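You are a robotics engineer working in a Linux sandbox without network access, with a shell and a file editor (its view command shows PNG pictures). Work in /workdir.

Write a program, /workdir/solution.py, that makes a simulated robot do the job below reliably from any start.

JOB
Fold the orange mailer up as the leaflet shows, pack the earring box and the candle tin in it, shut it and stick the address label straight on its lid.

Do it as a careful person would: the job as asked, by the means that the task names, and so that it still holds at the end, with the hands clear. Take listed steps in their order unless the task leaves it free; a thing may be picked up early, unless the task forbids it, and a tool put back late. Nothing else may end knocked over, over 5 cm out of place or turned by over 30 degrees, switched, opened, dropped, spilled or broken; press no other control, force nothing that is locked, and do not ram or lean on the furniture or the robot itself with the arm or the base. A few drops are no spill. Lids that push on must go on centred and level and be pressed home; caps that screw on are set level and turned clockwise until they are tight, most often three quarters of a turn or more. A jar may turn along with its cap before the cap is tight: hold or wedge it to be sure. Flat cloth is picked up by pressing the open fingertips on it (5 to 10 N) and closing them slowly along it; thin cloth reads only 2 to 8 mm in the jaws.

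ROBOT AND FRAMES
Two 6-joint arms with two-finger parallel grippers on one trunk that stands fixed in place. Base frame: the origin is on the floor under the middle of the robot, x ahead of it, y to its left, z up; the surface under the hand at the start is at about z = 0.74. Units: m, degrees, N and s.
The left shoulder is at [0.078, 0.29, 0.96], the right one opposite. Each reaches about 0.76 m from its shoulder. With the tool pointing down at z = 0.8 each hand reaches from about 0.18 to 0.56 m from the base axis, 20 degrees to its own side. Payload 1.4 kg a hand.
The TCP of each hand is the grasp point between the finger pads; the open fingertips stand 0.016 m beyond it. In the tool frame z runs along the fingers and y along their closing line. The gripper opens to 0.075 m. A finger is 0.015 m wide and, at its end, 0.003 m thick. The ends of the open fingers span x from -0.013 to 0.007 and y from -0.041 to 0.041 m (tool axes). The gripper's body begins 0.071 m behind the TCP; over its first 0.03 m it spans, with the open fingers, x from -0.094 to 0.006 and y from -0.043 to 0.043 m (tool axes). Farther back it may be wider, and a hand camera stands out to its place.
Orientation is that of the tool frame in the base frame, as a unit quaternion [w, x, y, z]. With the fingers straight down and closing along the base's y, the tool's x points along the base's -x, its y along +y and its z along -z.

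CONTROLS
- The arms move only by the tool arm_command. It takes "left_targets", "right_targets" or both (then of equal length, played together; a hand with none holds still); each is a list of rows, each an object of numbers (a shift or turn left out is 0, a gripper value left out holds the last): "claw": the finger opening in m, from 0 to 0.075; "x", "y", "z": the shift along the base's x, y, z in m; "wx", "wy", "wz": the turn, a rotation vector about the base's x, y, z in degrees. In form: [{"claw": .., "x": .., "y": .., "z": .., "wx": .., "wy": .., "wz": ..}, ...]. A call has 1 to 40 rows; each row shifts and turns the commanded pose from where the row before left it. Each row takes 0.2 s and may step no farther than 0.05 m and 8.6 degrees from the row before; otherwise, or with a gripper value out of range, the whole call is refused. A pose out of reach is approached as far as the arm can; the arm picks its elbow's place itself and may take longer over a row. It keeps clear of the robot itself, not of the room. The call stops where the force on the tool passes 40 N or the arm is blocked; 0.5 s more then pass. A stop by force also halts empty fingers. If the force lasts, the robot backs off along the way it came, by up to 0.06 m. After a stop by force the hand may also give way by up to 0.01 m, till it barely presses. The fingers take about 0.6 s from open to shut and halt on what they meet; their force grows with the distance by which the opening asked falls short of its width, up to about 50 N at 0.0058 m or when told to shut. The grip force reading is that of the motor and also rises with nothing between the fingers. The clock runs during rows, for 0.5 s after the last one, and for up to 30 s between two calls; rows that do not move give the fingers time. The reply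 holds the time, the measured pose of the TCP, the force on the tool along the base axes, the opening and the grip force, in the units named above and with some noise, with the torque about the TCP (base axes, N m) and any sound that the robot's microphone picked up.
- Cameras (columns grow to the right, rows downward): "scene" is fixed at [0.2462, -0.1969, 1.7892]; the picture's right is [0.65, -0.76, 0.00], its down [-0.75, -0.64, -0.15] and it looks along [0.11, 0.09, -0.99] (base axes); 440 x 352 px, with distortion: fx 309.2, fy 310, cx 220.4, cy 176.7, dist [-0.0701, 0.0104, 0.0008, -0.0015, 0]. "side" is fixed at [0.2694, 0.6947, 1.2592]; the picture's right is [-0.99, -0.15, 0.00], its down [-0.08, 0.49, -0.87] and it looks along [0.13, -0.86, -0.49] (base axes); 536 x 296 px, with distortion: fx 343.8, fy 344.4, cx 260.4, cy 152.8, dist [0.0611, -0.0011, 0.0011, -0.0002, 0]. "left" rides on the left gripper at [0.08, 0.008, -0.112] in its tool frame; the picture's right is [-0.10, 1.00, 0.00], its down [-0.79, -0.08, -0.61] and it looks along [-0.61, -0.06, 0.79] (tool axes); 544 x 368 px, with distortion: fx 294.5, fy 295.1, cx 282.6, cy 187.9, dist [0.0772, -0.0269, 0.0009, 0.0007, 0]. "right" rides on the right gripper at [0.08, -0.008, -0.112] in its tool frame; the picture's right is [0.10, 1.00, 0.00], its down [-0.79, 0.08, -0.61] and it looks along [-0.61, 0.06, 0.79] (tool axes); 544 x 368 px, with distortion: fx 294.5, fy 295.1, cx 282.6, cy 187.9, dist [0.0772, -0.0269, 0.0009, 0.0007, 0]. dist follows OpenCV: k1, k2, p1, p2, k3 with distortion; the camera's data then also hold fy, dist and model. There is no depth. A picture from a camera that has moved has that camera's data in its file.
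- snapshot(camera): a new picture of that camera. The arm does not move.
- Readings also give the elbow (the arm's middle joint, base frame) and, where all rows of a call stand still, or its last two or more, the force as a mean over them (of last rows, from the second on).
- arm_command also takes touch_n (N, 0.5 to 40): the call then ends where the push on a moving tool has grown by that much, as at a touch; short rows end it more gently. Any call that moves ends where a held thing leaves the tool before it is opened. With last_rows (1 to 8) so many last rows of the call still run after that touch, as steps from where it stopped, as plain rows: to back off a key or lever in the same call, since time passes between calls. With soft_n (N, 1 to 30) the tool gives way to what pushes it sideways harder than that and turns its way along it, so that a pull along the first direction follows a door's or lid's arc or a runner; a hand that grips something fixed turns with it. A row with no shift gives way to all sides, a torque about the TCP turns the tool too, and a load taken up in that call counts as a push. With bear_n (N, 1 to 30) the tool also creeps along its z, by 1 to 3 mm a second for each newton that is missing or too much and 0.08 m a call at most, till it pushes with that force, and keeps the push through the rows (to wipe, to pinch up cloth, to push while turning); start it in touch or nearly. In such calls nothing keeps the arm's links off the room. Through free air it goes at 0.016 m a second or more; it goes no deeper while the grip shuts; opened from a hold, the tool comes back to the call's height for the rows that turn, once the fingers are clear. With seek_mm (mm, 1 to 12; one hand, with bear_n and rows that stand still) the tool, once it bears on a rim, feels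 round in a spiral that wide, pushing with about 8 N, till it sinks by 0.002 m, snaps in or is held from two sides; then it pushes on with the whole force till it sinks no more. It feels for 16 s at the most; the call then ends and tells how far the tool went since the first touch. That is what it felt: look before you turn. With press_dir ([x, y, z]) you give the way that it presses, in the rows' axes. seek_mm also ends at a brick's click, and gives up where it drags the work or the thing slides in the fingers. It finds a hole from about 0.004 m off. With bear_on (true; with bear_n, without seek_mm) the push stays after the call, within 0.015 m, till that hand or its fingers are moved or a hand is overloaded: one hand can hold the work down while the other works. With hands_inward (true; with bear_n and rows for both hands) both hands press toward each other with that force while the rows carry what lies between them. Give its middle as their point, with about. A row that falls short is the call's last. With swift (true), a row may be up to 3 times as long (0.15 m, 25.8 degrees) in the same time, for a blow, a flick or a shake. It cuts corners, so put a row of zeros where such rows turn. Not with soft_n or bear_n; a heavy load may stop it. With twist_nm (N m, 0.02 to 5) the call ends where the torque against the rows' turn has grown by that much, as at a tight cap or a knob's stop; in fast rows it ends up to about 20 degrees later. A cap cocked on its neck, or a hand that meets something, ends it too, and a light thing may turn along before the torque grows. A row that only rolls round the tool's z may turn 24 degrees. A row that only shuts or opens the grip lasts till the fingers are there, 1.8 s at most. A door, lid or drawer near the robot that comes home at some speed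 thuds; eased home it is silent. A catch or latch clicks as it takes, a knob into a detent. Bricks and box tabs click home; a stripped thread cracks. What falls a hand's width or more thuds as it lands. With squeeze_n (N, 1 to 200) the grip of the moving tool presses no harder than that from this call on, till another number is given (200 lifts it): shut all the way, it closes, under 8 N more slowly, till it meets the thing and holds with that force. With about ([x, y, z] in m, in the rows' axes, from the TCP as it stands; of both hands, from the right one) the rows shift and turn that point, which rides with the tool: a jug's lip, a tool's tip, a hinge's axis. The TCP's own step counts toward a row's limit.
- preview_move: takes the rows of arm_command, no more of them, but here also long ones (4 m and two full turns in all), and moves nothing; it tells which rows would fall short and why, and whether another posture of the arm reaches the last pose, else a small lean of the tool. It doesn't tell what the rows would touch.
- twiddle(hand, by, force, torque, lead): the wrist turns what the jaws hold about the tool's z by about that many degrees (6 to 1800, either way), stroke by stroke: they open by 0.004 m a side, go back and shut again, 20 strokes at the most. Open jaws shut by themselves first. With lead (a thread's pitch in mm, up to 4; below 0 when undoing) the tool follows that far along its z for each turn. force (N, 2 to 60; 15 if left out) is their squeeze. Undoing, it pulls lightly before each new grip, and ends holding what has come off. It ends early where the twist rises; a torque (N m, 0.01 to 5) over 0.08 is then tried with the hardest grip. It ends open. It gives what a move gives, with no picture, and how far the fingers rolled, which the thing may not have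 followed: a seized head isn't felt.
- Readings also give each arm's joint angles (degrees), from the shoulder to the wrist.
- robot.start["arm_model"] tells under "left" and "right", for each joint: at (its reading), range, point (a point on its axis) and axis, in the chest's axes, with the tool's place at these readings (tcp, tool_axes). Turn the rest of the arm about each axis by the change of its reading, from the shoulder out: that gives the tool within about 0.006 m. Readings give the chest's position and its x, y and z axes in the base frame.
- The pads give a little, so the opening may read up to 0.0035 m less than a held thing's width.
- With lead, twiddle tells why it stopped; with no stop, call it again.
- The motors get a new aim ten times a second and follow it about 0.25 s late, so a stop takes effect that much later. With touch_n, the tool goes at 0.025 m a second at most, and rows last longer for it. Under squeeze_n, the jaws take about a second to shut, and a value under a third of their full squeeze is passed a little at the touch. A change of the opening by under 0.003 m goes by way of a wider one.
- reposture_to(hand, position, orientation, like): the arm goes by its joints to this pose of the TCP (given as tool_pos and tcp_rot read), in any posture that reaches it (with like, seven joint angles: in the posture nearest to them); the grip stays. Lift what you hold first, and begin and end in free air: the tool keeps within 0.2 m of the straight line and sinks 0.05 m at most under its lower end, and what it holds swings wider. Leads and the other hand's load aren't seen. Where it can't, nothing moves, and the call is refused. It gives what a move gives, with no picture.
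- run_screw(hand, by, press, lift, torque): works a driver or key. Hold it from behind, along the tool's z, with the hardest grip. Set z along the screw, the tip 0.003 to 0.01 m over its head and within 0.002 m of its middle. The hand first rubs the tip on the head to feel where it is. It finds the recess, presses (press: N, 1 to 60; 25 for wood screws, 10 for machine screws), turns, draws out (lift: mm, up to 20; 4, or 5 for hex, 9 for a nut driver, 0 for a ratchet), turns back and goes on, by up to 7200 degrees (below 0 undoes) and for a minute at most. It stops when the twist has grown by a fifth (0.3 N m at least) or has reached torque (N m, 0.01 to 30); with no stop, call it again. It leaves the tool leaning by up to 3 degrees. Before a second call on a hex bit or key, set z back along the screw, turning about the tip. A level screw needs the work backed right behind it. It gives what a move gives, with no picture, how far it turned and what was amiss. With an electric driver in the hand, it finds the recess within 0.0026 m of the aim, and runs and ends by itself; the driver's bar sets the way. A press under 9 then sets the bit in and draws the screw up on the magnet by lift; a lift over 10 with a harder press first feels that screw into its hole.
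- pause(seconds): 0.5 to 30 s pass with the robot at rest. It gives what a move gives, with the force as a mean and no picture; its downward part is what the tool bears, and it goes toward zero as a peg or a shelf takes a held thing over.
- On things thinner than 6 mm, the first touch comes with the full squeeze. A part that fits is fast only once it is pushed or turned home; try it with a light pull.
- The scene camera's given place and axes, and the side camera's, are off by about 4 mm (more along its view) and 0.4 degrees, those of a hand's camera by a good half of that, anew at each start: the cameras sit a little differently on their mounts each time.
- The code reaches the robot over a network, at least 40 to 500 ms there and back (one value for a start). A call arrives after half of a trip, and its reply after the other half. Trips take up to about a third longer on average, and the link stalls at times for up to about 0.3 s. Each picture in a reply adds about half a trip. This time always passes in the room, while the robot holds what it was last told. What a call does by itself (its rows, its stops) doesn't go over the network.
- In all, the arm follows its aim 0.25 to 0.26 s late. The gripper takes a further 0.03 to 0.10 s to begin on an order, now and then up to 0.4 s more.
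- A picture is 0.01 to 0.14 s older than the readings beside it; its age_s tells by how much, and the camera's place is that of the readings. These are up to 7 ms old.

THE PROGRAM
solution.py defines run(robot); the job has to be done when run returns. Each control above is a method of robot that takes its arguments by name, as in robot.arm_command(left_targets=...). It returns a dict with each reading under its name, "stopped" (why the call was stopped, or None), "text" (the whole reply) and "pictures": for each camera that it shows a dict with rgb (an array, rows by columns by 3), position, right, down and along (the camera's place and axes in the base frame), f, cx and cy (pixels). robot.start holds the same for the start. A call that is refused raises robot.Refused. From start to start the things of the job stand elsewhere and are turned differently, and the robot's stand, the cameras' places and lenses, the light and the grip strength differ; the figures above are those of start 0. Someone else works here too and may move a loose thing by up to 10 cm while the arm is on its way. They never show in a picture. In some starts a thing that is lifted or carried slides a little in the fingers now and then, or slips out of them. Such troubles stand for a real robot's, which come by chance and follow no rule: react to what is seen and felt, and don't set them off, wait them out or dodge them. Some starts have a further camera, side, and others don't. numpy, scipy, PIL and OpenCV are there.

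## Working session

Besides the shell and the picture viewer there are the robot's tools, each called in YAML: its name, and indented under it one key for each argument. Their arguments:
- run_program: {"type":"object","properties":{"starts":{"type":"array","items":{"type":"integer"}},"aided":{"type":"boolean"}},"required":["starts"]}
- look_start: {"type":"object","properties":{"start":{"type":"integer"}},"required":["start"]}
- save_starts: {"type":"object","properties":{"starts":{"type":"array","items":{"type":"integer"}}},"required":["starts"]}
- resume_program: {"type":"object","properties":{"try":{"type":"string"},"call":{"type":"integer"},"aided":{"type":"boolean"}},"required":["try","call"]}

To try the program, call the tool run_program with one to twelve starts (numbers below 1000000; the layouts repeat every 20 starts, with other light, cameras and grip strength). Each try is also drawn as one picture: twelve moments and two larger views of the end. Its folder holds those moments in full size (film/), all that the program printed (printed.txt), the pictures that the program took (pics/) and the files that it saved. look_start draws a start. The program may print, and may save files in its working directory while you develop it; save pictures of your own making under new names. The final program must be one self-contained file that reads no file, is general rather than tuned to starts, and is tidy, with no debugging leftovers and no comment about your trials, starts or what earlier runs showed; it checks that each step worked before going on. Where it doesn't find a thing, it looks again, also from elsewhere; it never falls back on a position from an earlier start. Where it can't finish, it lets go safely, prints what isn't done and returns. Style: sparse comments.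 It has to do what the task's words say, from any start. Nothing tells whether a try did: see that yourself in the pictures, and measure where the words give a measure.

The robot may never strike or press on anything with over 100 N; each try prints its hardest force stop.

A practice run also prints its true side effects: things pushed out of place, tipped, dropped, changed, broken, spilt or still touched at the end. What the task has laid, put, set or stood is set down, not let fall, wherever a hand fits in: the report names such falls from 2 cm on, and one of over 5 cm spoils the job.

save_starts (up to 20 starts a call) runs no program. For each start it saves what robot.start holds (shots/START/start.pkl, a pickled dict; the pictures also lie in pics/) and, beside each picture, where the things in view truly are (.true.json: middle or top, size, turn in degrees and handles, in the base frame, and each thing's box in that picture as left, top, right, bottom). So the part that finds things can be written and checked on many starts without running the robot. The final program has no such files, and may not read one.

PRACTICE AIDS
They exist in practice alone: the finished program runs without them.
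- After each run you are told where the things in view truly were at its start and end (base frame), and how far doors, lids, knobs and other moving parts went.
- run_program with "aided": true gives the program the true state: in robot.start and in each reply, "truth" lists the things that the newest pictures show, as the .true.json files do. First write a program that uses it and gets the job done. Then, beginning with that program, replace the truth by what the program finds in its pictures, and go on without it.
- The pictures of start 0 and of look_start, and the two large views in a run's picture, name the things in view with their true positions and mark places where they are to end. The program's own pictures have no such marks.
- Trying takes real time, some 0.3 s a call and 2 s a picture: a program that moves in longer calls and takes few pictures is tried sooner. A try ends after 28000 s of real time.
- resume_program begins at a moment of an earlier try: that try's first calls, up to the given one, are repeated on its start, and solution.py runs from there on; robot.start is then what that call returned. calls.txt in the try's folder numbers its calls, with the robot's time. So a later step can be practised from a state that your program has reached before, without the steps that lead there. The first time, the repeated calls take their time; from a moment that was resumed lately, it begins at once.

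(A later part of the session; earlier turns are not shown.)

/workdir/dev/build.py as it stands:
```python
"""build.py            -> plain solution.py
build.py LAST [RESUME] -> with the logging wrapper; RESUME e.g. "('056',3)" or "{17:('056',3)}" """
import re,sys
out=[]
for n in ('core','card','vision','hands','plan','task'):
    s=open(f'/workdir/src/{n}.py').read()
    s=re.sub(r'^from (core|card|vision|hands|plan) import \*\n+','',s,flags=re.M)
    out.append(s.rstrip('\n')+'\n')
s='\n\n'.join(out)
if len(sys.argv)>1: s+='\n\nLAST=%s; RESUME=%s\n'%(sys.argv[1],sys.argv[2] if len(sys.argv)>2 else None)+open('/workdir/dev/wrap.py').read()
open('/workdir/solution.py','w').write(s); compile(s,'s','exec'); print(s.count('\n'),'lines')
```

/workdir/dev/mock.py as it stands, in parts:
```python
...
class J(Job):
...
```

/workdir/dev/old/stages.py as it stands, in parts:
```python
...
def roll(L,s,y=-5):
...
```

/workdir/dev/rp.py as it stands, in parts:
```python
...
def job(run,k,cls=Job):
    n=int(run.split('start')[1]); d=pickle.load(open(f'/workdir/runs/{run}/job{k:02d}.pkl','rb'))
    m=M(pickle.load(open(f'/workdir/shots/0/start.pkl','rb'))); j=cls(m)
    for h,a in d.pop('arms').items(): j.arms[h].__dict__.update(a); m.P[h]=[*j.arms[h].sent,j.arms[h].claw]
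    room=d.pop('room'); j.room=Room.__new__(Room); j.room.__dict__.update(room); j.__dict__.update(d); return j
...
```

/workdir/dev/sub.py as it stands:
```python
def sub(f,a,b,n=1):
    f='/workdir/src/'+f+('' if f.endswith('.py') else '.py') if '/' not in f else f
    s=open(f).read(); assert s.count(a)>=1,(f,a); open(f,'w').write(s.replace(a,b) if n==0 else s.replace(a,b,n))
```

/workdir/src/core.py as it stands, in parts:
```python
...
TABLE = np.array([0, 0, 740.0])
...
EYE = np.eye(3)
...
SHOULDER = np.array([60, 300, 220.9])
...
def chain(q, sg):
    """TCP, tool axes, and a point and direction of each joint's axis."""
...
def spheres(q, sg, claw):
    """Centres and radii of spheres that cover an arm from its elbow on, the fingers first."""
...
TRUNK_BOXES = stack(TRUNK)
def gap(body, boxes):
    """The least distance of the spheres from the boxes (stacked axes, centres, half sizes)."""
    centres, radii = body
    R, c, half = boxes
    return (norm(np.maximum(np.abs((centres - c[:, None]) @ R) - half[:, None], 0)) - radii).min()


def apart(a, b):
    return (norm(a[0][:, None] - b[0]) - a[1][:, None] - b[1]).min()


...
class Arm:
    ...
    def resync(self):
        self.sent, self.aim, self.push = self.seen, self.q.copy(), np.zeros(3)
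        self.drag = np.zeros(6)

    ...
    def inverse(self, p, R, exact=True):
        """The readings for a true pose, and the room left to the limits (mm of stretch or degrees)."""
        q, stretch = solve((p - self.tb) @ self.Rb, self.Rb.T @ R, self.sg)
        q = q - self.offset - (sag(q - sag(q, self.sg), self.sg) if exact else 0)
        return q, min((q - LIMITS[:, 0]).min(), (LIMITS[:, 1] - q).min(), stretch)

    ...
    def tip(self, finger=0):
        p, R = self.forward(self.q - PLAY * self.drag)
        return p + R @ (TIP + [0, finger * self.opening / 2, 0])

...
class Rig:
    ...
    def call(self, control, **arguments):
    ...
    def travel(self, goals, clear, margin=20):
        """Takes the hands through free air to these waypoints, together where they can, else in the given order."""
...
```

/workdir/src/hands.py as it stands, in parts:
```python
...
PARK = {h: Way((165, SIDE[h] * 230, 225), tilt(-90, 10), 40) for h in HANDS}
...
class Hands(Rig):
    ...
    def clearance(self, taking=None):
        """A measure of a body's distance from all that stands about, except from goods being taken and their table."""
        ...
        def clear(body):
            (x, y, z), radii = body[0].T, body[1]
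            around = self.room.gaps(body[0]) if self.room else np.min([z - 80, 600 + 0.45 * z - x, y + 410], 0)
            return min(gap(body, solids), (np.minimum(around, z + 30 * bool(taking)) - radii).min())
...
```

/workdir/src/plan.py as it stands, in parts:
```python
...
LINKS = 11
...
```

```bash
cd /workdir; tail -14 runs/078_start26/log.txt | cut -c1-600; sed -n '1,/^class Rig/p' src/core.py; cat dev/wrap.py | head -120
```

```text
  LOOK 583 l r (399 17 -60)  F89 B92 L91 T85 o+90 t+90 i+90 f+92 b+81 w+90 o-90 t-90 i-90 f-92 b-89 w-90 | true (2 1 0) F89 B91 L91 T88 f+89 o+90 t+92 i+87 w+102 f-89 o-90 t-93 i-86 w-92 | cpu 0.2
== 17 the address label call 586 t 1168 cpu 11
  AT 586 (399 17 -60) s 1 leeway 29
  SEEK 596 address label (533 -233 -52) (534 -235 75 -52 0)
    600 r(291 -57 79) e(1 1 1) F(-0 -2 0) o22.4 | (2 1 0) 
    604 r(286 -34 77) e(-1 -1 -1) F(-1 -1 1) o22.4 | (2 1 0) 
    605 r(286 -32 82) e(-1 -3 -3) F(-1 -0 -1) o13.5 | (2 1 0) 
    606 r(286 -32 83) e(0 3 4) F(0 0 -1) o0.4 | (2 1 0) 
    607 r(292 -80 137) e(0 -0 3) F(1 1 -2) o0.4 | (2 1 0) 
  ! 609 None left hand out of reach, approached as far as the arm can: row 6 (row 6: the arm would meet the robot's body; short by 0.013 m and 6.0 degrees)
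  TROUBLE 609 a call was refused: it found no way there; nothing moved
  TROUBLE 610 a call was refused: it found no way there; nothing moved
  TROUBLE 611 a call was refused: it found no way there; nothing moved
GAVE UP the address label
"""Folds the mailer, packs it, shuts it and labels it.

Lengths are in mm and angles in degrees. The world frame is the robot's base frame lifted to the table top.
"""
import copy
import re
from functools import partial
from itertools import islice, product
from operator import itemgetter

import cv2
import numpy as np
from scipy.ndimage import map_coordinates
from scipy.optimize import least_squares
from scipy.spatial.transform import Rotation

TABLE = np.array([0, 0, 740.0])
HANDS = ('left', 'right')
SIDE = {'left': 1, 'right': -1}
EYE = np.eye(3)
first, second = itemgetter(0), itemgetter(1)


class Trouble(Exception):
    pass


# ---------------------------------------------------------------- geometry

def rx(a):
    c, s = np.cos(np.radians(a)), np.sin(np.radians(a))
    return np.array([[1, 0, 0], [0, c, -s], [0, s, c]])


def ry(a):
    c, s = np.cos(np.radians(a)), np.sin(np.radians(a))
    return np.array([[c, 0, s], [0, 1, 0], [-s, 0, c]])


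def rz(a):
    c, s = np.cos(np.radians(a)), np.sin(np.radians(a))
    return np.array([[c, -s, 0], [s, c, 0], [0, 0, 1]])


def turn(v):
    return cv2.Rodrigues(np.radians(np.asarray(v, float)))[0]


def unturn(R):
    return np.degrees(Rotation.from_matrix(R).as_rotvec())


def wrap(a):
    return (a + 180) % 360 - 180


def polar(r, a):
    return r * np.array([np.cos(np.radians(a)), np.sin(np.radians(a))])


def heading(v):
    return np.degrees(np.arctan2(v[1], v[0]))


def norm(v):
    return np.sqrt(np.sum(np.square(v), -1))


def place(pose):
    """Axes and origin of a pose (x, y, yaw) on the table."""
    return rz(pose[2]), np.array([pose[0], pose[1], 0.0])


DOWN = np.diag([-1.0, 1.0, -1.0])


def tilt(az, pitch=0, roll=0):
    """Tool down, its slanted side facing az degrees left of +y; pitch tips it that way, roll to its left."""
    return rz(90 + az) @ ry(-pitch) @ rx(roll) @ DOWN


def lean(az, x, y):
    """Tool down, its slanted side facing az, with its body leaning toward +x and +y by these angles."""
    return turn((-y, x, 0)) @ tilt(az)


# ---------------------------------------------------------------- arms

LIMITS = np.array([[-148, 173], [-88, 118], [2, 175], [-88, 88], [2, 178], [-118, 118]], float)
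STIFFNESS = np.array([85, 85, 85, 15, 15, 12.0]) * 1000
DEAD_BAND = np.array([0.27, 0.75, 0.46, 0.42, 0.42, 0.42])
PLAY = np.array([0.15, 0.06, 0, 0, 0.04, 0.04])
FLEX = np.array([0, 0.05, 0.03, 0.38, 0.37, 0.3])
BEYOND = np.triu(np.tile([0, 1.3, 1.0, 0.45, 0.35, 0.65], (6, 1)))
SHOULDER = np.array([60, 300, 220.9])
UPPER, FORE, WRIST, BEND = 264, 252.5, 74.4, 13.65
FLANGE = np.array([44, 0, 166.3])
TIP, HEEL = np.array([-1, 0, 16.0]), np.array([6, 0, -71.0])


def chain(q, sg):
    """TCP, tool axes, and a point and direction of each joint's axis."""
    o = SHOULDER * [1, sg, 1]
    R = rz(-sg * q[0])
    points, axes = [o], [np.array([0, 0, -sg * 1.0])]
    for step, angle in (((20, 0, 0), q[1]), ((0, 0, UPPER), q[2] - BEND), ((0, 0, FORE), q[3] + BEND)):
        o = o + R @ step
        points.append(o)
        axes.append(R[:, 1])
        R = R @ ry(angle)
    o = o + WRIST * R[:, 2]
    axes.append(-sg * R[:, 0])
    R = R @ rx(-sg * (q[4] - 90))
    axes.append(-sg * R[:, 2])
    R = R @ rz(-sg * q[5])
    return o + R @ FLANGE, R, np.array(points + [o, o]), np.array(axes)


def solve(p, R, sg):
    """Joint angles for a TCP pose, and how much farther the arm could stretch."""
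    w = p - R @ FLANGE - SHOULDER * [1, sg, 1]
    az = heading(w)
    M = rz(-az) @ R
    pitch = np.arctan2(M[0, 2], M[2, 2]) % (2 * np.pi)
    r = np.hypot(w[0], w[1]) - 20 - WRIST * np.sin(pitch)
    z = w[2] - WRIST * np.cos(pitch)
    e = np.arccos(min(1, max(-1, (r * r + z * z - UPPER ** 2 - FORE ** 2) / (2 * UPPER * FORE))))
    q2 = np.degrees(np.arctan2(r, z) - np.arctan2(FORE * np.sin(e), UPPER + FORE * np.cos(e)))
    q3 = np.degrees(e) + BEND
    q = np.array([-sg * az, q2, q3, np.degrees(pitch) - q2 - q3,
                  90 + sg * np.degrees(np.arcsin(min(1, max(-1, M[1, 2])))),
                  -sg * np.degrees(np.arctan2(M[1, 0], M[1, 1]))])
    return q, UPPER + FORE - np.hypot(r, z)


def sag(q, sg):
    """How far the joints give under the arm's weight without the readings showing it."""
    _, R, J, axes = chain(q, sg)
    centres = np.array([J[1], (J[1] + J[2]) / 2, (J[2] + J[3]) / 2, (J[3] + J[4]) / 2, J[4] + 20 * R[:, 2],
                        J[4] + R @ [10, 0, 80]])
    lever = BEYOND @ centres - BEYOND.sum(1)[:, None] * J
    torque = 9.81e-3 * (lever[:, 0] * axes[:, 1] - lever[:, 1] * axes[:, 0])
    return FLEX * torque + 0.11 * np.tanh(torque / [1, 0.3, 0.3, 0.1, 0.1, 0.5])


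BLADE = np.array([(-1, 2, 13, 4), (-5, 3, 3, 7), (-3, 5, -12, 9), (-19, 5, -12, 9), (-5, 8, -33, 12), (-25, 8, -33, 12),
                  (-42, 8, -33, 12), (-6, 12, -55, 14), (-32, 12, -55, 14), (-58, 12, -55, 14), (-82, 12, -58, 13)], float)
PALM = np.array([(x, y, -76, 17) for x in (-80, -56, -32, -8) for y in (-28, 0, 28)]
                + [(-44, 0, z, 33) for z in (-105, -130, -155, -180)]
                + [(x, 0, -122, 10) for x in (0, 20, 40, 60)] + [(90, 0, -123, 25)], float)
TRUNK = [(EYE, np.array([0, 0, 130]), np.array([145, 450, 25])), (EYE, np.array([0, 0, 460]), np.array([70, 70, 350]))]


def spheres(q, sg, claw):
    """Centres and radii of spheres that cover an arm from its elbow on, the fingers first."""
    p, R, J, axes = chain(q, sg)
    blade = BLADE + [0, claw / 2, 0, 0]
    hand = np.vstack([blade, blade * [1, -1, 1, 1], PALM])
    links = np.vstack([J[4] + np.outer([-15, 30, 70], sg * axes[4]), J[3] + np.outer([-15, 15], axes[3]),
                       J[2] + np.outer(np.arange(6) / 6, J[3] - J[2])])
    return np.vstack([p + hand[:, :3] @ R.T, links]), np.concatenate([hand[:, 3], np.full(len(links), 38)])


def stack(boxes):
    return [np.array(column) for column in zip(*boxes)]


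TRUNK_BOXES = stack(TRUNK)


def gap(body, boxes):
    """The least distance of the spheres from the boxes (stacked axes, centres, half sizes)."""
    centres, radii = body
    R, c, half = boxes
    return (norm(np.maximum(np.abs((centres - c[:, None]) @ R) - half[:, None], 0)) - radii).min()


def apart(a, b):
    return (norm(a[0][:, None] - b[0]) - a[1][:, None] - b[1]).min()


def route(start, goal, room, margin):
    """Joint waypoints that keep room(q) over the margin, except close to the two ends."""
    lever = np.resize([7, 7, 5, 4, 3, 2.0], len(start))
    far = lambda a, b: norm((a - b) * lever)
    ends = [(q, room(q) - 3) for q in (start, goal)]

    def free(a, b):
        steps = np.linspace(a, b, int(far(a, b) / 12) + 2)[1:]
        return all(room(q) >= min([margin] + [r + 0.15 * far(q, e) for e, r in ends]) for q in steps)

    if free(start, goal):
        return [start, goal]
    if len(start) > 6:
        return None
    rng = np.random.default_rng(0)
    trees = [[[start]], [[goal]]]
    for k in range(1500):
        spread = 15 + k / 15
        aim = np.clip(start + rng.random() * (goal - start) + spread * rng.uniform(-1, 1, 6), *(LIMITS + [5, -5]).T)
        a = min(trees[k % 2], key=lambda path: far(path[-1], aim))
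        q = a[-1] + (aim - a[-1]) * min(1, 80 / far(aim, a[-1]))
        again, stretch = solve(*chain(q, 1)[:2], 1)
        if stretch < 4 or np.abs(again - q).max() > 0.1 or not free(a[-1], q):
            continue
        trees[k % 2].append(a + [q])
        b = min(trees[1 - k % 2], key=lambda path: far(path[-1], q))
        if free(q, b[-1]):
            path = (a + [q] + b[::-1])[::1 - 2 * (k % 2)]
            for _ in range(40):
                i, j = np.sort(rng.uniform(0, len(path) - 1, 2))
                u, v = (path[int(t)] + t % 1 * (path[int(t) + 1] - path[int(t)]) for t in (i, j))
                if int(j) > int(i) and free(u, v):
                    path = path[:int(i) + 1] + [u, v] + path[int(j) + 1:]
            return path
    return None


class Way:
    """A waypoint: a fingertip's place (finger +1 or -1, 0 for their middle) and the force it exerts."""

    def __init__(self, tip, R, claw, finger=0, force=(0, 0, 0), speed=150):
        self.tip, self.R, self.claw, self.finger, self.speed = np.asarray(tip, float), R, claw, finger, speed
        self.force = np.asarray(force, float)
        self.p = self.tip - R @ (TIP + [0, finger * claw / 2, 0])

    def but(self, **changes):
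        """A copy with these changes and, unless one is given, no force."""
        return Way(**{'tip': self.tip, 'R': self.R, 'claw': self.claw, 'finger': self.finger, 'speed': self.speed, **changes})

    def by(self, x=0, y=0, z=0, **changes):
        return self.but(tip=self.tip + [x, y, z], **changes)

    def back(self, distance, **changes):
        return self.but(tip=self.tip - distance * self.R[:, 2], **changes)

    def moved(self, R, t):
        return self.but(tip=R @ self.tip + t, R=R @ self.R, force=R @ self.force)

    def mirrored(self):
        flip = np.array([-1, 1, 1])
        return self.but(tip=flip * self.tip, R=flip[:, None] * self.R * [1, -1, 1], finger=-self.finger,
                        force=flip * self.force)


class Arm:
    """One arm. Its error holds the joints' offsets, the shift and turn of its base, and those of its camera."""

    def __init__(self, name, reply):
        self.name, self.sg = name, SIDE[name]
        self.bias, self.drag = np.zeros(6), np.zeros(6)
        self.correct(np.r_[np.zeros(10), -0.8, np.zeros(7)])
        self.read(reply)
        self.claw = self.opening
        self.lost = self.reset = False
        self.load, self.contact = None, TIP
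        self.resync()

    def correct(self, error):
        self.error, self.offset, self.Rb = error, error[:6], turn(error[9:12])
        shoulder = SHOULDER * [1, self.sg, 1]
        self.tb = shoulder + error[6:9] - self.Rb @ shoulder
        along = np.array([-0.6092, -self.sg * 0.06, 0.7907])
        right = np.cross(along, [0, 0, 1])
        self.lens = np.array([79.5, self.sg * 7.8, -111.7]), np.c_[right, np.cross(along, right), along]
        self.lens = self.lens[0], self.lens[1] / norm(self.lens[1].T)

    def read(self, reply):
        w, x, y, z = reply[self.name + '_tcp_rot']
        self.seen = 1000 * np.array(reply[self.name + '_tool_pos']) - TABLE, Rotation.from_quat([x, y, z, w]).as_matrix()
        self.q = solve(*self.seen, self.sg)[0]
        self.opening = 1000 * reply[self.name + '_opening']

    def resync(self):
        self.sent, self.aim, self.push = self.seen, self.q.copy(), np.zeros(3)
        self.drag = np.zeros(6)

    def forward(self, q):
        """The true pose of the TCP at these readings."""
        p, R = chain(q + self.offset + sag(q + self.offset, self.sg), self.sg)[:2]
        return self.Rb @ p + self.tb, self.Rb @ R

    def inverse(self, p, R, exact=True):
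        """The readings for a true pose, and the room left to the limits (mm of stretch or degrees)."""
        q, stretch = solve((p - self.tb) @ self.Rb, self.Rb.T @ R, self.sg)
        q = q - self.offset - (sag(q - sag(q, self.sg), self.sg) if exact else 0)
        return q, min((q - LIMITS[:, 0]).min(), (LIMITS[:, 1] - q).min(), stretch)

    def body(self, q=None, claw=None):
        centres, radii = spheres((self.q if q is None else q) + self.offset, self.sg, self.claw if claw is None else claw)
        return centres @ self.Rb.T + self.tb, radii

    def laden(self, q, claw):
        """The body with one more sphere for what the hand carries."""
        centres, radii = self.body(q, claw)
        if not self.load:
            return centres, radii
        p, R = self.forward(q)
        return np.vstack([centres, p + self.load['ahead'] * R[:, 2]]), np.r_[radii, self.load['radius']]

    def dropped(self):
        return bool(self.load) and self.opening < self.load['width'] - 6

    def camera(self, q, drag):
        p, R = self.forward(q - PLAY * drag)
        Rc = R @ self.lens[1]
        return p + R @ self.lens[0] + Rc @ self.error[12:15], Rc @ turn(self.error[15:])

    def tip(self, finger=0):
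        p, R = self.forward(self.q - PLAY * self.drag)
        return p + R @ (TIP + [0, finger * self.opening / 2, 0])

    def give(self, q, force):
        """Joint deflections that make the hand exert this force at its point of contact."""
        p, R, points, axes = chain(q, self.sg)
        return np.degrees(np.cross(axes, p + R @ self.contact - points) @ force / STIFFNESS)

    def softness(self, q, direction):
        """How many mm the fingertip gives for each newton along this direction."""
        p, R, points, axes = chain(q, self.sg)
        return (np.cross(axes, p + R @ TIP - points) @ direction) ** 2 @ (1 / STIFFNESS)

    def steps(self, a, b):
        """How many rows the leg from state a to waypoint b needs."""
        p, R, force = a
        q = self.inverse(b.p, b.R, False)[0]
        sunk = norm(chain(q + self.give(q, b.force - force), self.sg)[0] - chain(q, self.sg)[0])
        spin = norm(unturn(b.R @ R.T))
        return int(np.ceil(max((norm(b.p - p) + sunk) / (0.2 * b.speed), spin / min(6.0, 1 + 0.045 * b.speed), 1) - 1e-6))

    def row(self, p, R, force, claw):
        q = self.inverse(p, R)[0]
        if np.abs(q - self.aim).max() > 0.01:
            self.drag = np.clip(self.drag + (q - self.aim) / 0.08, -1, 1)
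        self.aim, self.push, self.claw, self.reset = q, force, claw, False
        p, R = chain(q + self.drag * (DEAD_BAND + PLAY) - self.bias + self.give(q, force), self.sg)[:2]
        shift, spin = p - self.sent[0], unturn(R @ self.sent[1].T)
        scale = min(1, 49 / (norm(shift) + 1e-9), 8.5 / (norm(spin) + 1e-9))
        shift, spin = shift * scale, spin * scale
        self.sent = self.sent[0] + shift, turn(spin) @ self.sent[1]
        row = dict(zip(('x', 'y', 'z', 'wx', 'wy', 'wz'), map(float, np.r_[shift / 1000, spin])))
        return dict(row, claw=float(np.clip(claw / 1000, 0, 0.075)))


class Rig:
import pickle,glob,os,time,traceback,sys
np.set_printoptions(suppress=True,precision=0,linewidth=220)
TRUE={'front wall':'front','back wall':'back','lid':'lid','tuck flap':'flap',**{a+' '+b:c+d for a,d in(('right','+'),('left','-')) for b,c in(('front ear','front ear'),('back ear','back ear'),('outer wall','outer'),('wall top','top'),('inner wall','inner'),('lid wing','wing'))}}
SHORT={n:{'front':'F','back':'B','lid':'L','flap':'T'}.get(n) or ''.join(w[0] for w in n.split())[:2].replace('fe','f').replace('be','b')+n[-1] for n in NAMES[1:]}
LOG=open('log.txt','w')
def log(*a): print(*a,file=LOG,flush=True)
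def iv(v): return '('+' '.join('%.0f'%x for x in v)+')'
class Dev(Job):
    n=0; was={}; truth={}; t=0; seen=[]
    def call(s,control,**a):
        r=Job.call(s,control,**a); s.n+=1; s.t=r.get('t',s.t)
        if 'truth' in r: s.truth={t['name']:t for t in r['truth']}
        notes=[l for l in r['text'].split('\n') if not l.startswith(('t:','left_','right_','chest','truth','stops so far','stopped')) and 'joints allow' not in l and l.strip()]
        if control!='snapshot' and (r['stopped'] or notes): log('  !',s.n,r['stopped'],*[x[:150] for x in notes])
        if control!='snapshot': s.reply=r
        now={k:np.array(t['centre'][:2])*1000 for k,t in s.truth.items() if k in('orange mailer',BOX,TIN)}
        for k,p in now.items():
            if k in s.was and norm(p-s.was[k])>25 and not s.grips and not any(a.load or a.push.any() for a in s.arms.values()): log('  JUMP',s.n,k,iv(p-s.was[k]))
        s.was={**s.was,**now}
        return r
    def angles(s): return {v:s.truth['orange mailer '+k]['now'] for k,v in TRUE.items() if 'orange mailer '+k in s.truth}
    def true_pose(s):
        m=s.truth.get('orange mailer'); b=s.truth.get('orange mailer back wall')
        if not m: return None
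        if m['tilt']>4 and b and b['centre'][2]<0.746 and (l:=s.truth.get('orange mailer lid')):
            d=np.subtract(l['centre'],b['centre'])[:2]; yaw=heading(d)-90
            return np.r_[np.array(b['centre'][:2])*1000-80.4*d/norm(d),yaw]
        return np.r_[np.array(m['centre'][:2])*1000,m['yaw']]
    shown={}
    def real(s,full=True):
        p=s.true_pose(); e=pose_of(s.state); m=s.truth.get('orange mailer')
        o='' if p is None else iv(np.r_[((p-e)*[1,1,0]@rz(e[2]))[:2],wrap(p[2]-e[2])])+(' t%d'%m['tilt'] if m['tilt']>2 else '')
        return o+' '+' '.join('%s%.0f'%(SHORT[n],a) for n,a in s.angles().items() if abs(a-s.shown.get(n,0))>(1.2 if n[:3] in('top','inn','bac') else 2.5) or full and abs(a)>2.5)
    def play_ways(s,paths,**k):
        try: Job.play_ways(s,paths,**k)
        finally:
            R,t=place(pose_of(s.state)); o=[]
            for h,w in paths.items():
                a=s.arms[h]; w=w[-1]; er=unturn(a.forward(a.q)[1]@w.R.T)@R; o.append('%s%s e%s F%s o%.1f'%(h[0],iv((w.tip-t)@R),iv((a.tip(w.finger)-w.tip)@R)+('r'+iv(er))*bool(norm(er)>1.5),iv(np.array(s.reply[h+'_wrist_force'])@R),a.opening))
            log('   ',s.n,*o,'|',s.real(False)); s.shown={**s.shown,**{n:a for n,a in s.angles().items() if abs(a-s.shown.get(n,0))>(1.2 if n[:3] in('top','inn','bac') else 2.5)}}
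    def view(s,camera,slack=None):
        v=Job.view(s,camera,slack); s.pile={**getattr(s,'pile',{}),**s.truth}
        c=copy.copy(v); c.__dict__={k:x for k,x in v.__dict__.items() if k in('p','R','slack')}; s.seen=s.seen[-3:]+[(s.n,camera,c.__dict__,[a.body(claw=a.opening) for a in s.arms.values()])]
        return v
    def look(s,*hands,**k):
        if s.tape is not None: return
        guess=s.state; s.pile={}; t0=time.process_time()
        try: Job.look(s,*hands,**k)
        finally:
            s.truth=s.pile; A=s.angles(); p=s.true_pose()
            pickle.dump((s.seen[-1-len(hands):],guess,k,s.state,A,p,s.s),open('look%03d.pkl'%s.n,'wb'))
            log('  LOOK',s.n,*[h[0] for h in hands],iv(pose_of(s.state)),'ob'*s.state['on_back'],' '.join('%s%.0f'%(SHORT[n],s.state[n]) for n in NAMES[1:] if abs(s.state[n])>2.5),'| true',s.real(),'| cpu %.1f'%(time.process_time()-t0))
    def seek(s,name,views=()):
        Job.seek(s,name,views); t=s.truth.get(name); log('  SEEK',s.n,name,iv(s.things[name]),t and iv([*np.array(t['centre'])*1000-TABLE,t['yaw'],t['tilt']]))
    def arrange(s,stages,plans):
        Job.arrange(s,stages,plans); log('  AT',s.n,iv(pose_of(s.state)),'s',s.s,'leeway %.0f'%s.leeway(s.rehearse(s.s,*stages)[0],pose_of(s.state)))
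    def shove(s,path): log('  SHOVE',s.n,iv(path[0]),iv(path[-1])); Job.shove(s,path)
    def recover(s,trouble): log('  TROUBLE',s.n,trouble); Job.recover(s,trouble)
def run(robot):
    job=Dev(robot); first=0; start=int(re.search(r'start(\d+)',os.getcwd()).group(1))
    if RESUME:
        tr,first=RESUME[start] if isinstance(RESUME,dict) else RESUME
        class U(pickle.Unpickler):
            def find_class(s,m,n): return globals()[n] if n in('Arm','Room') else super().find_class(m,n)
        d=pickle.load(open(f'/workdir/runs/{tr}_start{start}/job{first:02d}.pkl','rb'))
        for h,a in d.pop('arms').items(): job.arms[h].__dict__.update(a)
        room=d.pop('room'); job.room=Room.__new__(Room); job.room.__dict__.update(room); job.__dict__.update(d)
    try:
        for k,(name,chore) in enumerate(job.chores()):
            if k<first: continue
            if k:
                d={a:b for a,b in job.__dict__.items() if a not in('robot','text','seen')}; d['arms']={h:a.__dict__ for h,a in job.arms.items()}; d['room']=job.room.__dict__
                pickle.dump(d,open('job%02d.pkl'%k,'wb'))
            if k>LAST: break
            log('==',k,name,'call',job.n,'t %.0f cpu %.0f'%(job.t,time.process_time())); chore()
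            if not k: log('  room',job.room.front,job.room.right)
        log('END',job.n,job.t); print('reached the end')
    except Trouble as trouble:
        job.recover(trouble); log('GAVE UP',name); print('gave up at',name)
    except Exception: traceback.print_exc(file=LOG); LOG.flush(); print('CRASH at',name)
```

```bash
cd /workdir; ls runs/078_start26 runs/078_start26/film | head -60; cat dev/rp.py; grep -h "meet the robot" runs/0[5-7]*/log.txt | cut -c1-230 | head -30
```

```text
runs/078_start26:
calls.txt
film
film.png
job15.pkl
job16.pkl
job17.pkl
log.txt
look517.pkl
look531.pkl
look534.pkl
look541.pkl
look555.pkl
look565.pkl
look568.pkl
look583.pkl
pics
printed.txt
solution.py

runs/078_start26/film:
00_1007s.png
01_1020s.png
02_1041s.png
03_1045s.png
04_1055s.png
05_1075s.png
06_1075s.png
07_1101s.png
08_1108s.png
09_1164s.png
10_1173s.png
11_1210s.png
"""offline replay helpers"""
import sys,pickle,glob,re,json; sys.path[:0]=['/workdir/src','/workdir/dev']
from task import *
import tools
from mock import M
np.set_printoptions(suppress=True,precision=1,linewidth=200)
def job(run,k,cls=Job):
    n=int(run.split('start')[1]); d=pickle.load(open(f'/workdir/runs/{run}/job{k:02d}.pkl','rb'))
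    m=M(pickle.load(open(f'/workdir/shots/0/start.pkl','rb'))); j=cls(m)
    for h,a in d.pop('arms').items(): j.arms[h].__dict__.update(a); m.P[h]=[*j.arms[h].sent,j.arms[h].claw]
    room=d.pop('room'); j.room=Room.__new__(Room); j.room.__dict__.update(room); j.__dict__.update(d); return j
def picfile(run,n,cam):
    """the k-th snapshot call's file"""
    calls=[l.split() for l in open(f'/workdir/runs/{run}/calls.txt') if l[0].isdigit()]
    shots=[int(c[0]) for c in calls if c[-1]=='snapshot']; files=[f for f in sorted(glob.glob(f'/workdir/runs/{run}/pics/*.png')) if '/000_' not in f]
    shots=shots[-len(files):]
    f=files[shots.index(n)]; assert cam in f,(f,cam); return f
def views(run,n):
    seen,guess,k,state,A,p,s=pickle.load(open(f'/workdir/runs/{run}/look{n:03d}.pkl','rb')); V=[]
    for c,cam,d,bodies in seen:
        v=View(tools.loadpic(picfile(run,c,cam)),d['p'],d['R'],bodies,(1,1)); v.slack=d['slack']; V.append(v)
    return V,guess,k,state,A,p,s
def draw(V,states,path='/workdir/v/a.png',scale=1):
    ims=[]
    for v in V:
        im=cv2.resize(v.rgb.astype(np.uint8),None,fx=scale,fy=scale,interpolation=cv2.INTER_CUBIC)
        for st,col in zip(states,((0,255,0),(0,80,255),(255,0,255))):
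            for n,(R,t) in shape(st).items():
                P=PANELS[n][3]@R.T+t
                if ((P-v.p)@v.R[:,2]).min()>15: cv2.polylines(im,[((v.project(P)+.5)*scale*8-4).astype(np.int32)],True,col,1,cv2.LINE_AA,3)
        ims.append(im)
    tools.montage(ims,len(ims),path)
  ! 83 None right hand out of reach, approached as far as the arm can: row 36 (row 36: the arm would meet the robot's body; short by 0.005 m and 2.0 degrees)
  ! 86 None right hand out of reach, approached as far as the arm can: row 1 (row 1: the arm would meet the robot's body; short by 0.011 m and 3.0 degrees)
  ! 89 None right hand out of reach, approached as far as the arm can: row 1 (row 1: the arm would meet the robot's body; short by 0.016 m and 4.0 degrees)
  ! 92 None right hand out of reach, approached as far as the arm can: row 1 (row 1: the arm would meet the robot's body; short by 0.016 m and 5.0 degrees)
  ! 95 None right hand out of reach, approached as far as the arm can: row 1 (row 1: the arm would meet the robot's body; short by 0.017 m and 5.0 degrees)
  ! 98 None right hand out of reach, approached as far as the arm can: row 1 (row 1: the arm would meet the robot's body; short by 0.016 m and 6.0 degrees)
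  ! 101 None right hand out of reach, approached as far as the arm can: row 1 (row 1: the arm would meet the robot's body; short by 0.013 m and 5.0 degrees)
  ! 5 None left hand out of reach, approached as far as the arm can: row 5 (row 5: the arm would meet the robot's body; short by 0.012 m and 7.0 degrees)
  ! 7 None left hand out of reach, approached as far as the arm can: row 1 (row 1: the arm would meet the robot's body; short by 0.012 m and 6.0 degrees)
  ! 135 None right hand out of reach, approached as far as the arm can: row 2 (row 2: the arm would meet the robot's body; short by 0.006 m and 0.0 degrees)
  ! 139 None right hand out of reach, approached as far as the arm can: row 1 (row 1: the arm would meet the robot's body; short by 0.017 m and 3.0 degrees)
  ! 142 None right hand out of reach, approached as far as the arm can: row 1 (row 1: the arm would meet the robot's body; short by 0.022 m and 4.0 degrees)
  ! 145 None right hand out of reach, approached as far as the arm can: row 1 (row 1: the arm would meet the robot's body; short by 0.03 m and 6.0 degrees)
  ! 148 None right hand out of reach, approached as far as the arm can: row 1 (row 1: the arm would meet the robot's body; short by 0.036 m and 7.0 degrees)
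  ! 166 None right hand out of reach, approached as far as the arm can: row 3 (row 3: the arm would meet the robot's body; short by 0.004 m and 1.0 degrees)
  ! 169 None right hand out of reach, approached as far as the arm can: row 2 (row 2: the arm would meet the robot's body; short by 0.003 m and 0.0 degrees)
  ! 172 None right hand out of reach, approached as far as the arm can: row 1 (row 1: the arm would meet the robot's body; short by 0.008 m and 2.0 degrees)
  ! 175 None right hand out of reach, approached as far as the arm can: row 1 (row 1: the arm would meet the robot's body; short by 0.017 m and 3.0 degrees)
  ! 178 None right hand out of reach, approached as far as the arm can: row 1 (row 1: the arm would meet the robot's body; short by 0.028 m and 5.0 degrees)
  ! 181 None right hand out of reach, approached as far as the arm can: row 1 (row 1: the arm would meet the robot's body; short by 0.038 m and 7.0 degrees)
  ! 199 None right hand out of reach, approached as far as the arm can: row 1 (row 1: the arm would meet the robot's body; short by 0.004 m and 0.0 degrees)
  ! 202 None right hand out of reach, approached as far as the arm can: row 4 (row 4: the arm would meet the robot's body; short by 0.005 m and 1.0 degrees)
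  ! 205 None right hand out of reach, approached as far as the arm can: row 1 (row 1: the arm would meet the robot's body; short by 0.006 m and 1.0 degrees)
  ! 208 None right hand out of reach, approached as far as the arm can: row 1 (row 1: the arm would meet the robot's body; short by 0.017 m and 3.0 degrees)
  ! 211 None right hand out of reach, approached as far as the arm can: row 1 (row 1: the arm would meet the robot's body; short by 0.028 m and 6.0 degrees)
  ! 214 None right hand out of reach, approached as far as the arm can: row 1 (row 1: the arm would meet the robot's body; short by 0.039 m and 7.0 degrees)
  ! 232 None right hand out of reach, approached as far as the arm can: row 3 (row 3: the arm would meet the robot's body; short by 0.005 m and 1.0 degrees)
  ! 236 None right hand out of reach, approached as far as the arm can: row 1 (row 1: the arm would meet the robot's body; short by 0.012 m and 2.0 degrees)
  ! 239 None right hand out of reach, approached as far as the arm can: row 1 (row 1: the arm would meet the robot's body; short by 0.025 m and 5.0 degrees)
  ! 242 None right hand out of reach, approached as far as the arm can: row 1 (row 1: the arm would meet the robot's body; short by 0.034 m and 6.0 degrees)
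```

View /workdir/runs/078_start26/film.png

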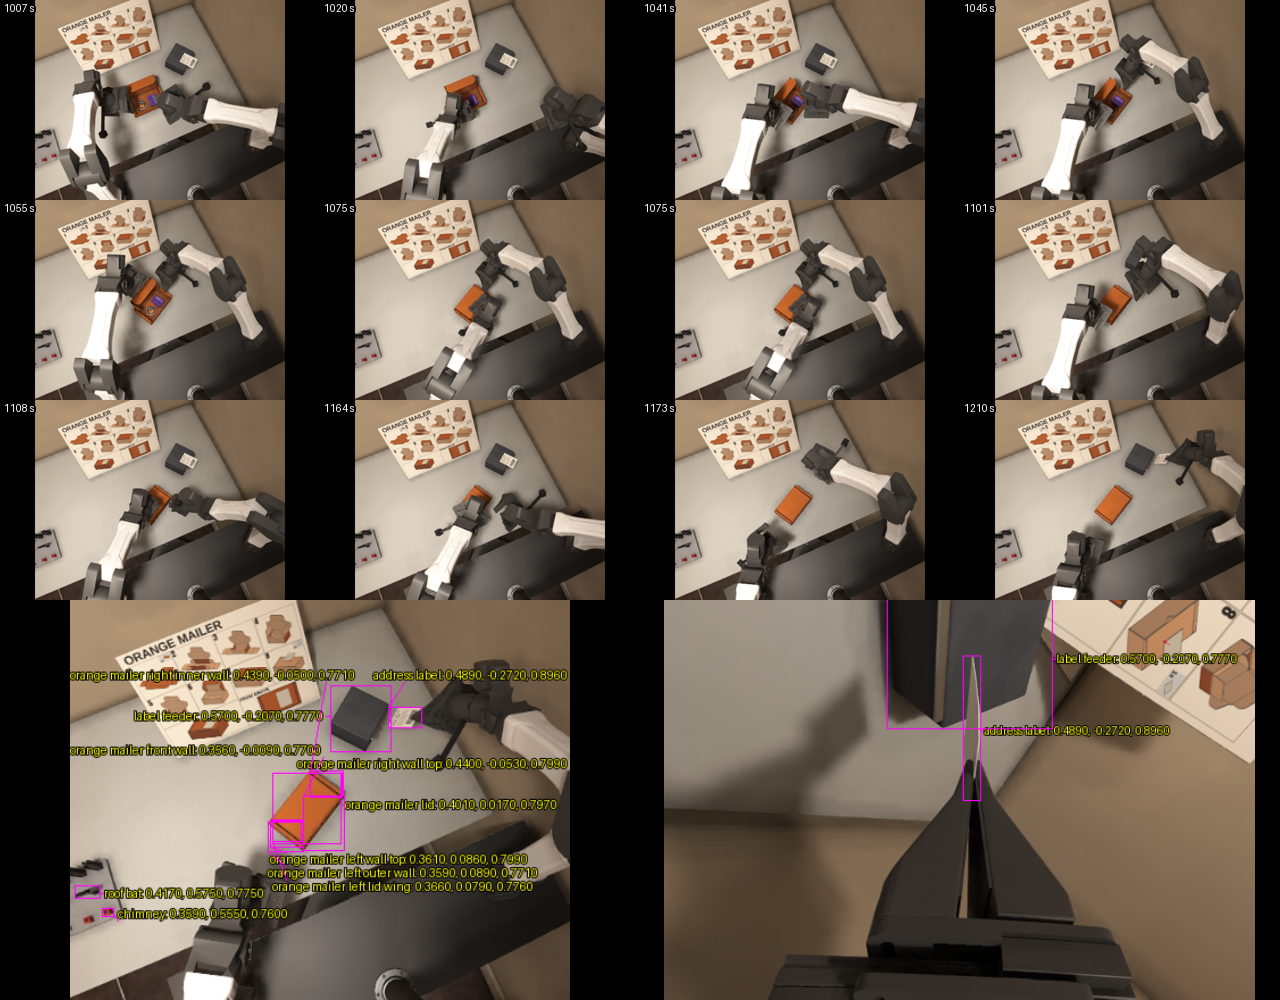

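```bash
cd /workdir; cat > /tmp/a.py <<'EOF'
import sys; sys.path.insert(0,'/workdir/dev')
from rp import *
j=job('078_start26',17); a=j.arms['left']
print(a.q, a.tip(), a.aim)
rows=[]
def play(plan,**k):
    for h,r in plan.items():
        for p,R,f,c in r:
            q=j.arms[h].inverse(p,R)[0]; b=spheres(q,1,c); P,RR,J,ax=chain(q,1)
            hand=b[0][:-11],b[1][:-11]
            up=J[1]+np.outer(np.linspace(0,1,8),J[2]-J[1]),np.zeros(8)
            base=SHOULDER+np.outer(np.linspace(-70,0,4),[0,0,1]),np.zeros(4)
            fore=b[0][-6:-1],np.zeros(5)
            print(h,q,(p),'trunk %.0f up %.0f base %.0f fore %.0f'%(gap(b,TRUNK_BOXES),apart(hand,up),apart(hand,base),apart(hand,fore)), 'cam',b[0][-12])
j.play=play
j.travel({'left':PARK['left']},j.clearance(),20)
EOF
python /tmp/a.py; grep -n "" runs/078_start26/calls.txt | sed -n 1,6p
```

```text
[ 28.1 -33.5 156.5  11.   79.6 -39.8] [299.6 171.5 144.9] [ 27.5 -32.7 157.4   8.9  79.1 -39.6]
left [ 27.9 -32.8 154.7  14.7  80.5 -33.3] [284.3 183.4 154.5] trunk 42 up 101 base 115 fore 108 cam [200.3 299.8 192.8]
left [ 28.3 -32.9 152.1  20.6  81.9 -26.9] [274.  186.7 158. ] trunk 35 up 82 base 98 fore 106 cam [182.4 295.3 201.9]
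left [ 28.8 -33.  149.4  26.6  83.2 -20.5] [263.  190.3 162.8] trunk 36 up 62 base 80 fore 103 cam [164.6 290.  213.1]
left [ 29.2 -33.1 146.6  32.6  84.6 -14. ] [251.3 194.1 168.9] trunk 46 up 45 base 64 fore 101 cam [147.  283.8 226.2]
left [ 29.6 -33.2 143.9  38.7  86.   -7.4] [239.2 198.1 176.3] trunk 61 up 33 base 51 fore 97 cam [129.9 276.7 241. ]
left [ 30.  -33.4 141.1  44.8  87.5  -0.8] [226.7 202.4 184.7] trunk 74 up 31 base 47 fore 94 cam [113.7 268.8 257.2]
left [ 30.5 -33.5 138.3  51.   88.9   5.9] [213.8 207.  194.2] trunk 71 up 35 base 52 fore 90 cam [ 98.5 260.3 274.3]
left [ 30.9 -33.6 135.4  57.3  90.3  12.7] [200.8 212.1 204.6] trunk 67 up 43 base 65 fore 86 cam [ 84.6 251.2 292.1]
left [ 31.4 -33.7 132.5  63.7  91.8  19.6] [187.7 217.5 215.9] trunk 66 up 56 base 82 fore 81 cam [ 72.  241.7 310.1]
left [ 31.8 -33.8 129.6  70.1  93.3  26.6] [174.5 223.5 227.9] trunk 69 up 68 base 102 fore 76 cam [ 60.8 232.1 328. ]
left [ 32.3 -33.9 126.7  76.6  94.8  33.6] [161.2 230.  240.6] trunk 74 up 84 base 112 fore 71 cam [ 51.1 222.5 345.4]
1:1 1.9 s arm_command
2:2 2.2 s snapshot
3:3 2.9 s snapshot
4:4 7.4 s arm_command
5:5 8.7 s pause
6:6 8.9 s snapshot
```

```bash
cd /workdir; cat > /tmp/e.py <<'EOF'
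import sys; sys.path.insert(0,'dev')
from sub import sub
sub('core',"""def stack(boxes):""","""def folded(q, sg):
    \"\"\"How far the hand stays from its own upper arm and shoulder.\"\"\"
    if q[2] < 110:
        return np.inf
    J = chain(q, sg)[2]
    axis = np.vstack([J[0] - [0, 0, 45], np.linspace(J[1], J[2], 7)])
    return apart([part[:-LINKS] for part in spheres(q, sg, 75)], (axis, np.full(8, 34)))


def stack(boxes):""")
sub('core',"""TRUNK = [(EYE""","""LINKS = 11
TRUNK = [(EYE""")
sub('plan',"""LINKS = 11
""","")
sub('core',"""            return min([clear(body) for body in moving] + [apart(*moving, *idle) - 12])
""","""            return min(*map(clear, moving), *map(folded, q.reshape(-1, 6), [a.sg for a in arms]), apart(*moving, *idle) - 12)
""")
sub('core',"""        p, R = arm.seen
        self.call('reposture_to', hand=arm.name, position=((p + TABLE) / 1000).tolist(),
                  orientation=np.roll(Rotation.from_matrix(R).as_quat(), 1).tolist())
        arm.resync()
        arm.sent, arm.lost = (p, R), False
""","""        p, R = arm.seen
        with suppress(Trouble):
            self.call('reposture_to', hand=arm.name, position=((p + TABLE) / 1000).tolist(),
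                      orientation=np.roll(Rotation.from_matrix(R).as_quat(), 1).tolist())
            arm.lost = False
        arm.resync()
        arm.sent = p, R
""")
sub('core',"""import re
""","""import re
from contextlib import suppress
""")
sub('hands',"""                if min(clear(body), apart(body, other)) > margin and""","""                if min(clear(body), apart(body, other), folded(q, arm.sg) + 20) > margin and""")
sub('plan',"""            yield gap(((links[0] - t) @ R, links[1]), panels) + 16
""","""            yield gap(((links[0] - t) @ R, links[1]), panels) + 16
            yield folded(pushed, arm.sg)
""")
EOF
python /tmp/e.py; python /tmp/a.py; OMP_NUM_THREADS=1 python dev/mock.py 0 1 2 3 4 5 6 7 8 9 > /tmp/m1 & cd /workdir; OMP_NUM_THREADS=1 python dev/mock.py 10 11 12 13 14 15 16 17 18 19; wait; cat /tmp/m1
```

```text
[ 28.1 -33.5 156.5  11.   79.6 -39.8] [299.6 171.5 144.9] [ 27.5 -32.7 157.4   8.9  79.1 -39.6]
left [ 29.  -33.6 152.3  17.   81.4 -32.2] [286.1 179.  167.7] trunk 50 up 100 base 116 fore 107 cam [201.  295.  204.4]
left [ 31.  -34.3 147.   25.6  83.6 -24.3] [274.4 177.4 184.6] trunk 55 up 79 base 97 fore 104 cam [181.4 285.5 225.8]
left [ 32.9 -35.1 141.6  34.4  85.8 -16.3] [260.4 177.4 203.4] trunk 71 up 64 base 81 fore 100 cam [159.7 276.4 249.8]
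left [ 35.  -35.8 136.1  43.4  88.1  -8.1] [244.  179.5 223.7] trunk 96 up 59 base 75 fore 95 cam [136.4 267.9 276. ]
left [ 37.  -36.6 130.4  52.5  90.4   0.2] [225.7 183.9 245.1] trunk 110 up 61 base 80 fore 89 cam [111.9 260.6 303.8]
left [ 37.  -36.6 129.   57.6  91.3   6.4] [211.8 191.8 245.9] trunk 103 up 60 base 83 fore 86 cam [ 94.7 256.5 313.1]
left [ 36.2 -36.3 129.1  61.1  91.8  11.9] [200.5 199.9 240.8] trunk 93 up 58 base 85 fore 83 cam [ 81.7 251.6 316.9]
left [ 35.4 -35.9 129.2  64.6  92.4  17.4] [189.1 207.7 236.7] trunk 84 up 60 base 90 fore 80 cam [ 70.3 245.7 321.5]
left [ 34.5 -35.5 128.9  68.4  93.   22.9] [178.6 215.3 235.2] trunk 78 up 65 base 98 fore 77 cam [ 61.2 238.7 327.8]
left [ 33.4 -34.7 127.8  72.5  93.9  28.2] [169.9 222.8 237.5] trunk 75 up 74 base 110 fore 74 cam [ 55.2 230.9 336.7]
left [ 32.3 -33.9 126.7  76.6  94.8  33.6] [161.2 230.  240.6] trunk 74 up 84 base 112 fore 71 cam [ 51.1 222.5 345.4]
10 front 258 pps30 30 30 ss25 p26 s14 19 28 30 24 p24 ps30 30 s27 s18 19 23  | t 887 calls 371 pics 118 cpu 24 bad 0
11 front 180 ps24 25 25 pss25 22 s10 29 22 30 23 p23 ps30 s28 s24 20 20 22  | t 884 calls 364 pics 118 cpu 27 bad 0
12 front 216 ps30 30 30 s24 24 28 26 30 30 p30 p30 p21 29 25 s16 16 17  | t 802 calls 327 pics 102 cpu 17 bad 0
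13 front 273 ps30 30 30 s24 25 s25 s30 30 30 30 p30 p15 30 30 s18 18 29  | t 812 calls 334 pics 109 cpu 20 bad 0
14 front 258 s30 30 30 s24 23 s30 25 30 30 30 p30 p29 30 24 s18 18 29  | t 783 calls 313 pics 104 cpu 17 bad 0
15 front 210 s30 30 30 s25 s25 s13 s30 30 30 p30 p30 ps30 30 s30 11 11 25  | t 857 calls 353 pics 117 cpu 22 bad 0
16 front 168 ss17 21 17 s19 s24 s11 s30 30 30 30 p30 ps30 30 s30 s18 18 20  | t 869 calls 358 pics 125 cpu 25 bad 0
17 front 258 pps30 30 30 s25 24 s28 26 30 30 29 p29 p16 30 s30 s19 19 30  | t 832 calls 345 pics 110 cpu 20 bad 0
18 front 321 ps30 30 30 s24 24 28 26 30 30 30 p30 p21 29 25 s18 18 29  | t 800 calls 320 pics 101 cpu 17 bad 0
19 front 210 ppss30 30 30 ps11 s27 s-1 s30 30 30 30 p30 ps28 24 s29 s18 18 28  | t 933 calls 391 pics 127 cpu 27 bad 0
0 front 207 pps30 30 30 s24 24 s30 25 30 30 30 p30 p22 30 17 s19 19 23  | t 823 calls 334 pics 106 cpu 17 bad 0
1 front 324 pss30 30 30 s23 s25 s13 s30 30 30 30 p30 ps29 s23 s30 s16 16 17  | t 907 calls 383 pics 130 cpu 24 bad 0
2 front 264 ss25 28 28 s24 s25 sp28 26 30 30 29 p29 p16 30 s30 s18 18 29  | t 851 calls 350 pics 118 cpu 23 bad 0
3 front 168 ps30 30 30 s24 24 26 26 30 30 30 p30 p21 29 25 s19 19 30  | t 796 calls 318 pics 101 cpu 17 bad 0
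4 front 327 ppss30 30 30 s24 24 28 26 30 30 30 p30 p21 29 25 s19 19 29  | t 816 calls 334 pics 107 cpu 16 bad 0
5 front 171 ps30 30 30 s24 s25 s28 s30 30 30 30 p30 ps30 30 s30 s18 18 25  | t 862 calls 361 pics 121 cpu 20 bad 0
6 front 207 pps30 30 30 s25 s24 s22 23 30 30 27 p27 ps30 30 s30 s19 19 29  | t 862 calls 364 pics 118 cpu 21 bad 0
7 front 219 pps26 30 26 s24 24 15 26 30 30 30 p30 p21 29 25 s19 19 30  | t 809 calls 327 pics 102 cpu 18 bad 0
8 front 261 pps30 30 30 s24 24 28 26 30 30 30 p30 p21 29 25 s18 18 29  | t 809 calls 329 pics 102 cpu 18 bad 0
9 front 363 ps30 30 30 s25 25 s30 30 30 30 28 pp28 p25 25 s30 17 17 27  | t 803 calls 331 pics 106 cpu 12 bad 0
```

```bash
cd /workdir; python dev/build.py 19; cat dev/ov.sh
```

```text
2332 lines
for d in runs/$1_start*; do echo "## $d $(grep -c SHOVE $d/log.txt) shoves"; awk '/^==/{c=$2} /TROUBLE|JUMP|GAVE|END|Traceback|Error|  ! /{ if ($0!~/left the tool/ || $0~/click/) print c":"$0}' $d/log.txt | sed 's/stopped in row.*left the tool.*one//; s/ (the readings.*//; s/approached as far as the arm can//; s/None //' | cut -c1-130; grep -h "^label" $d/printed.txt; done
```

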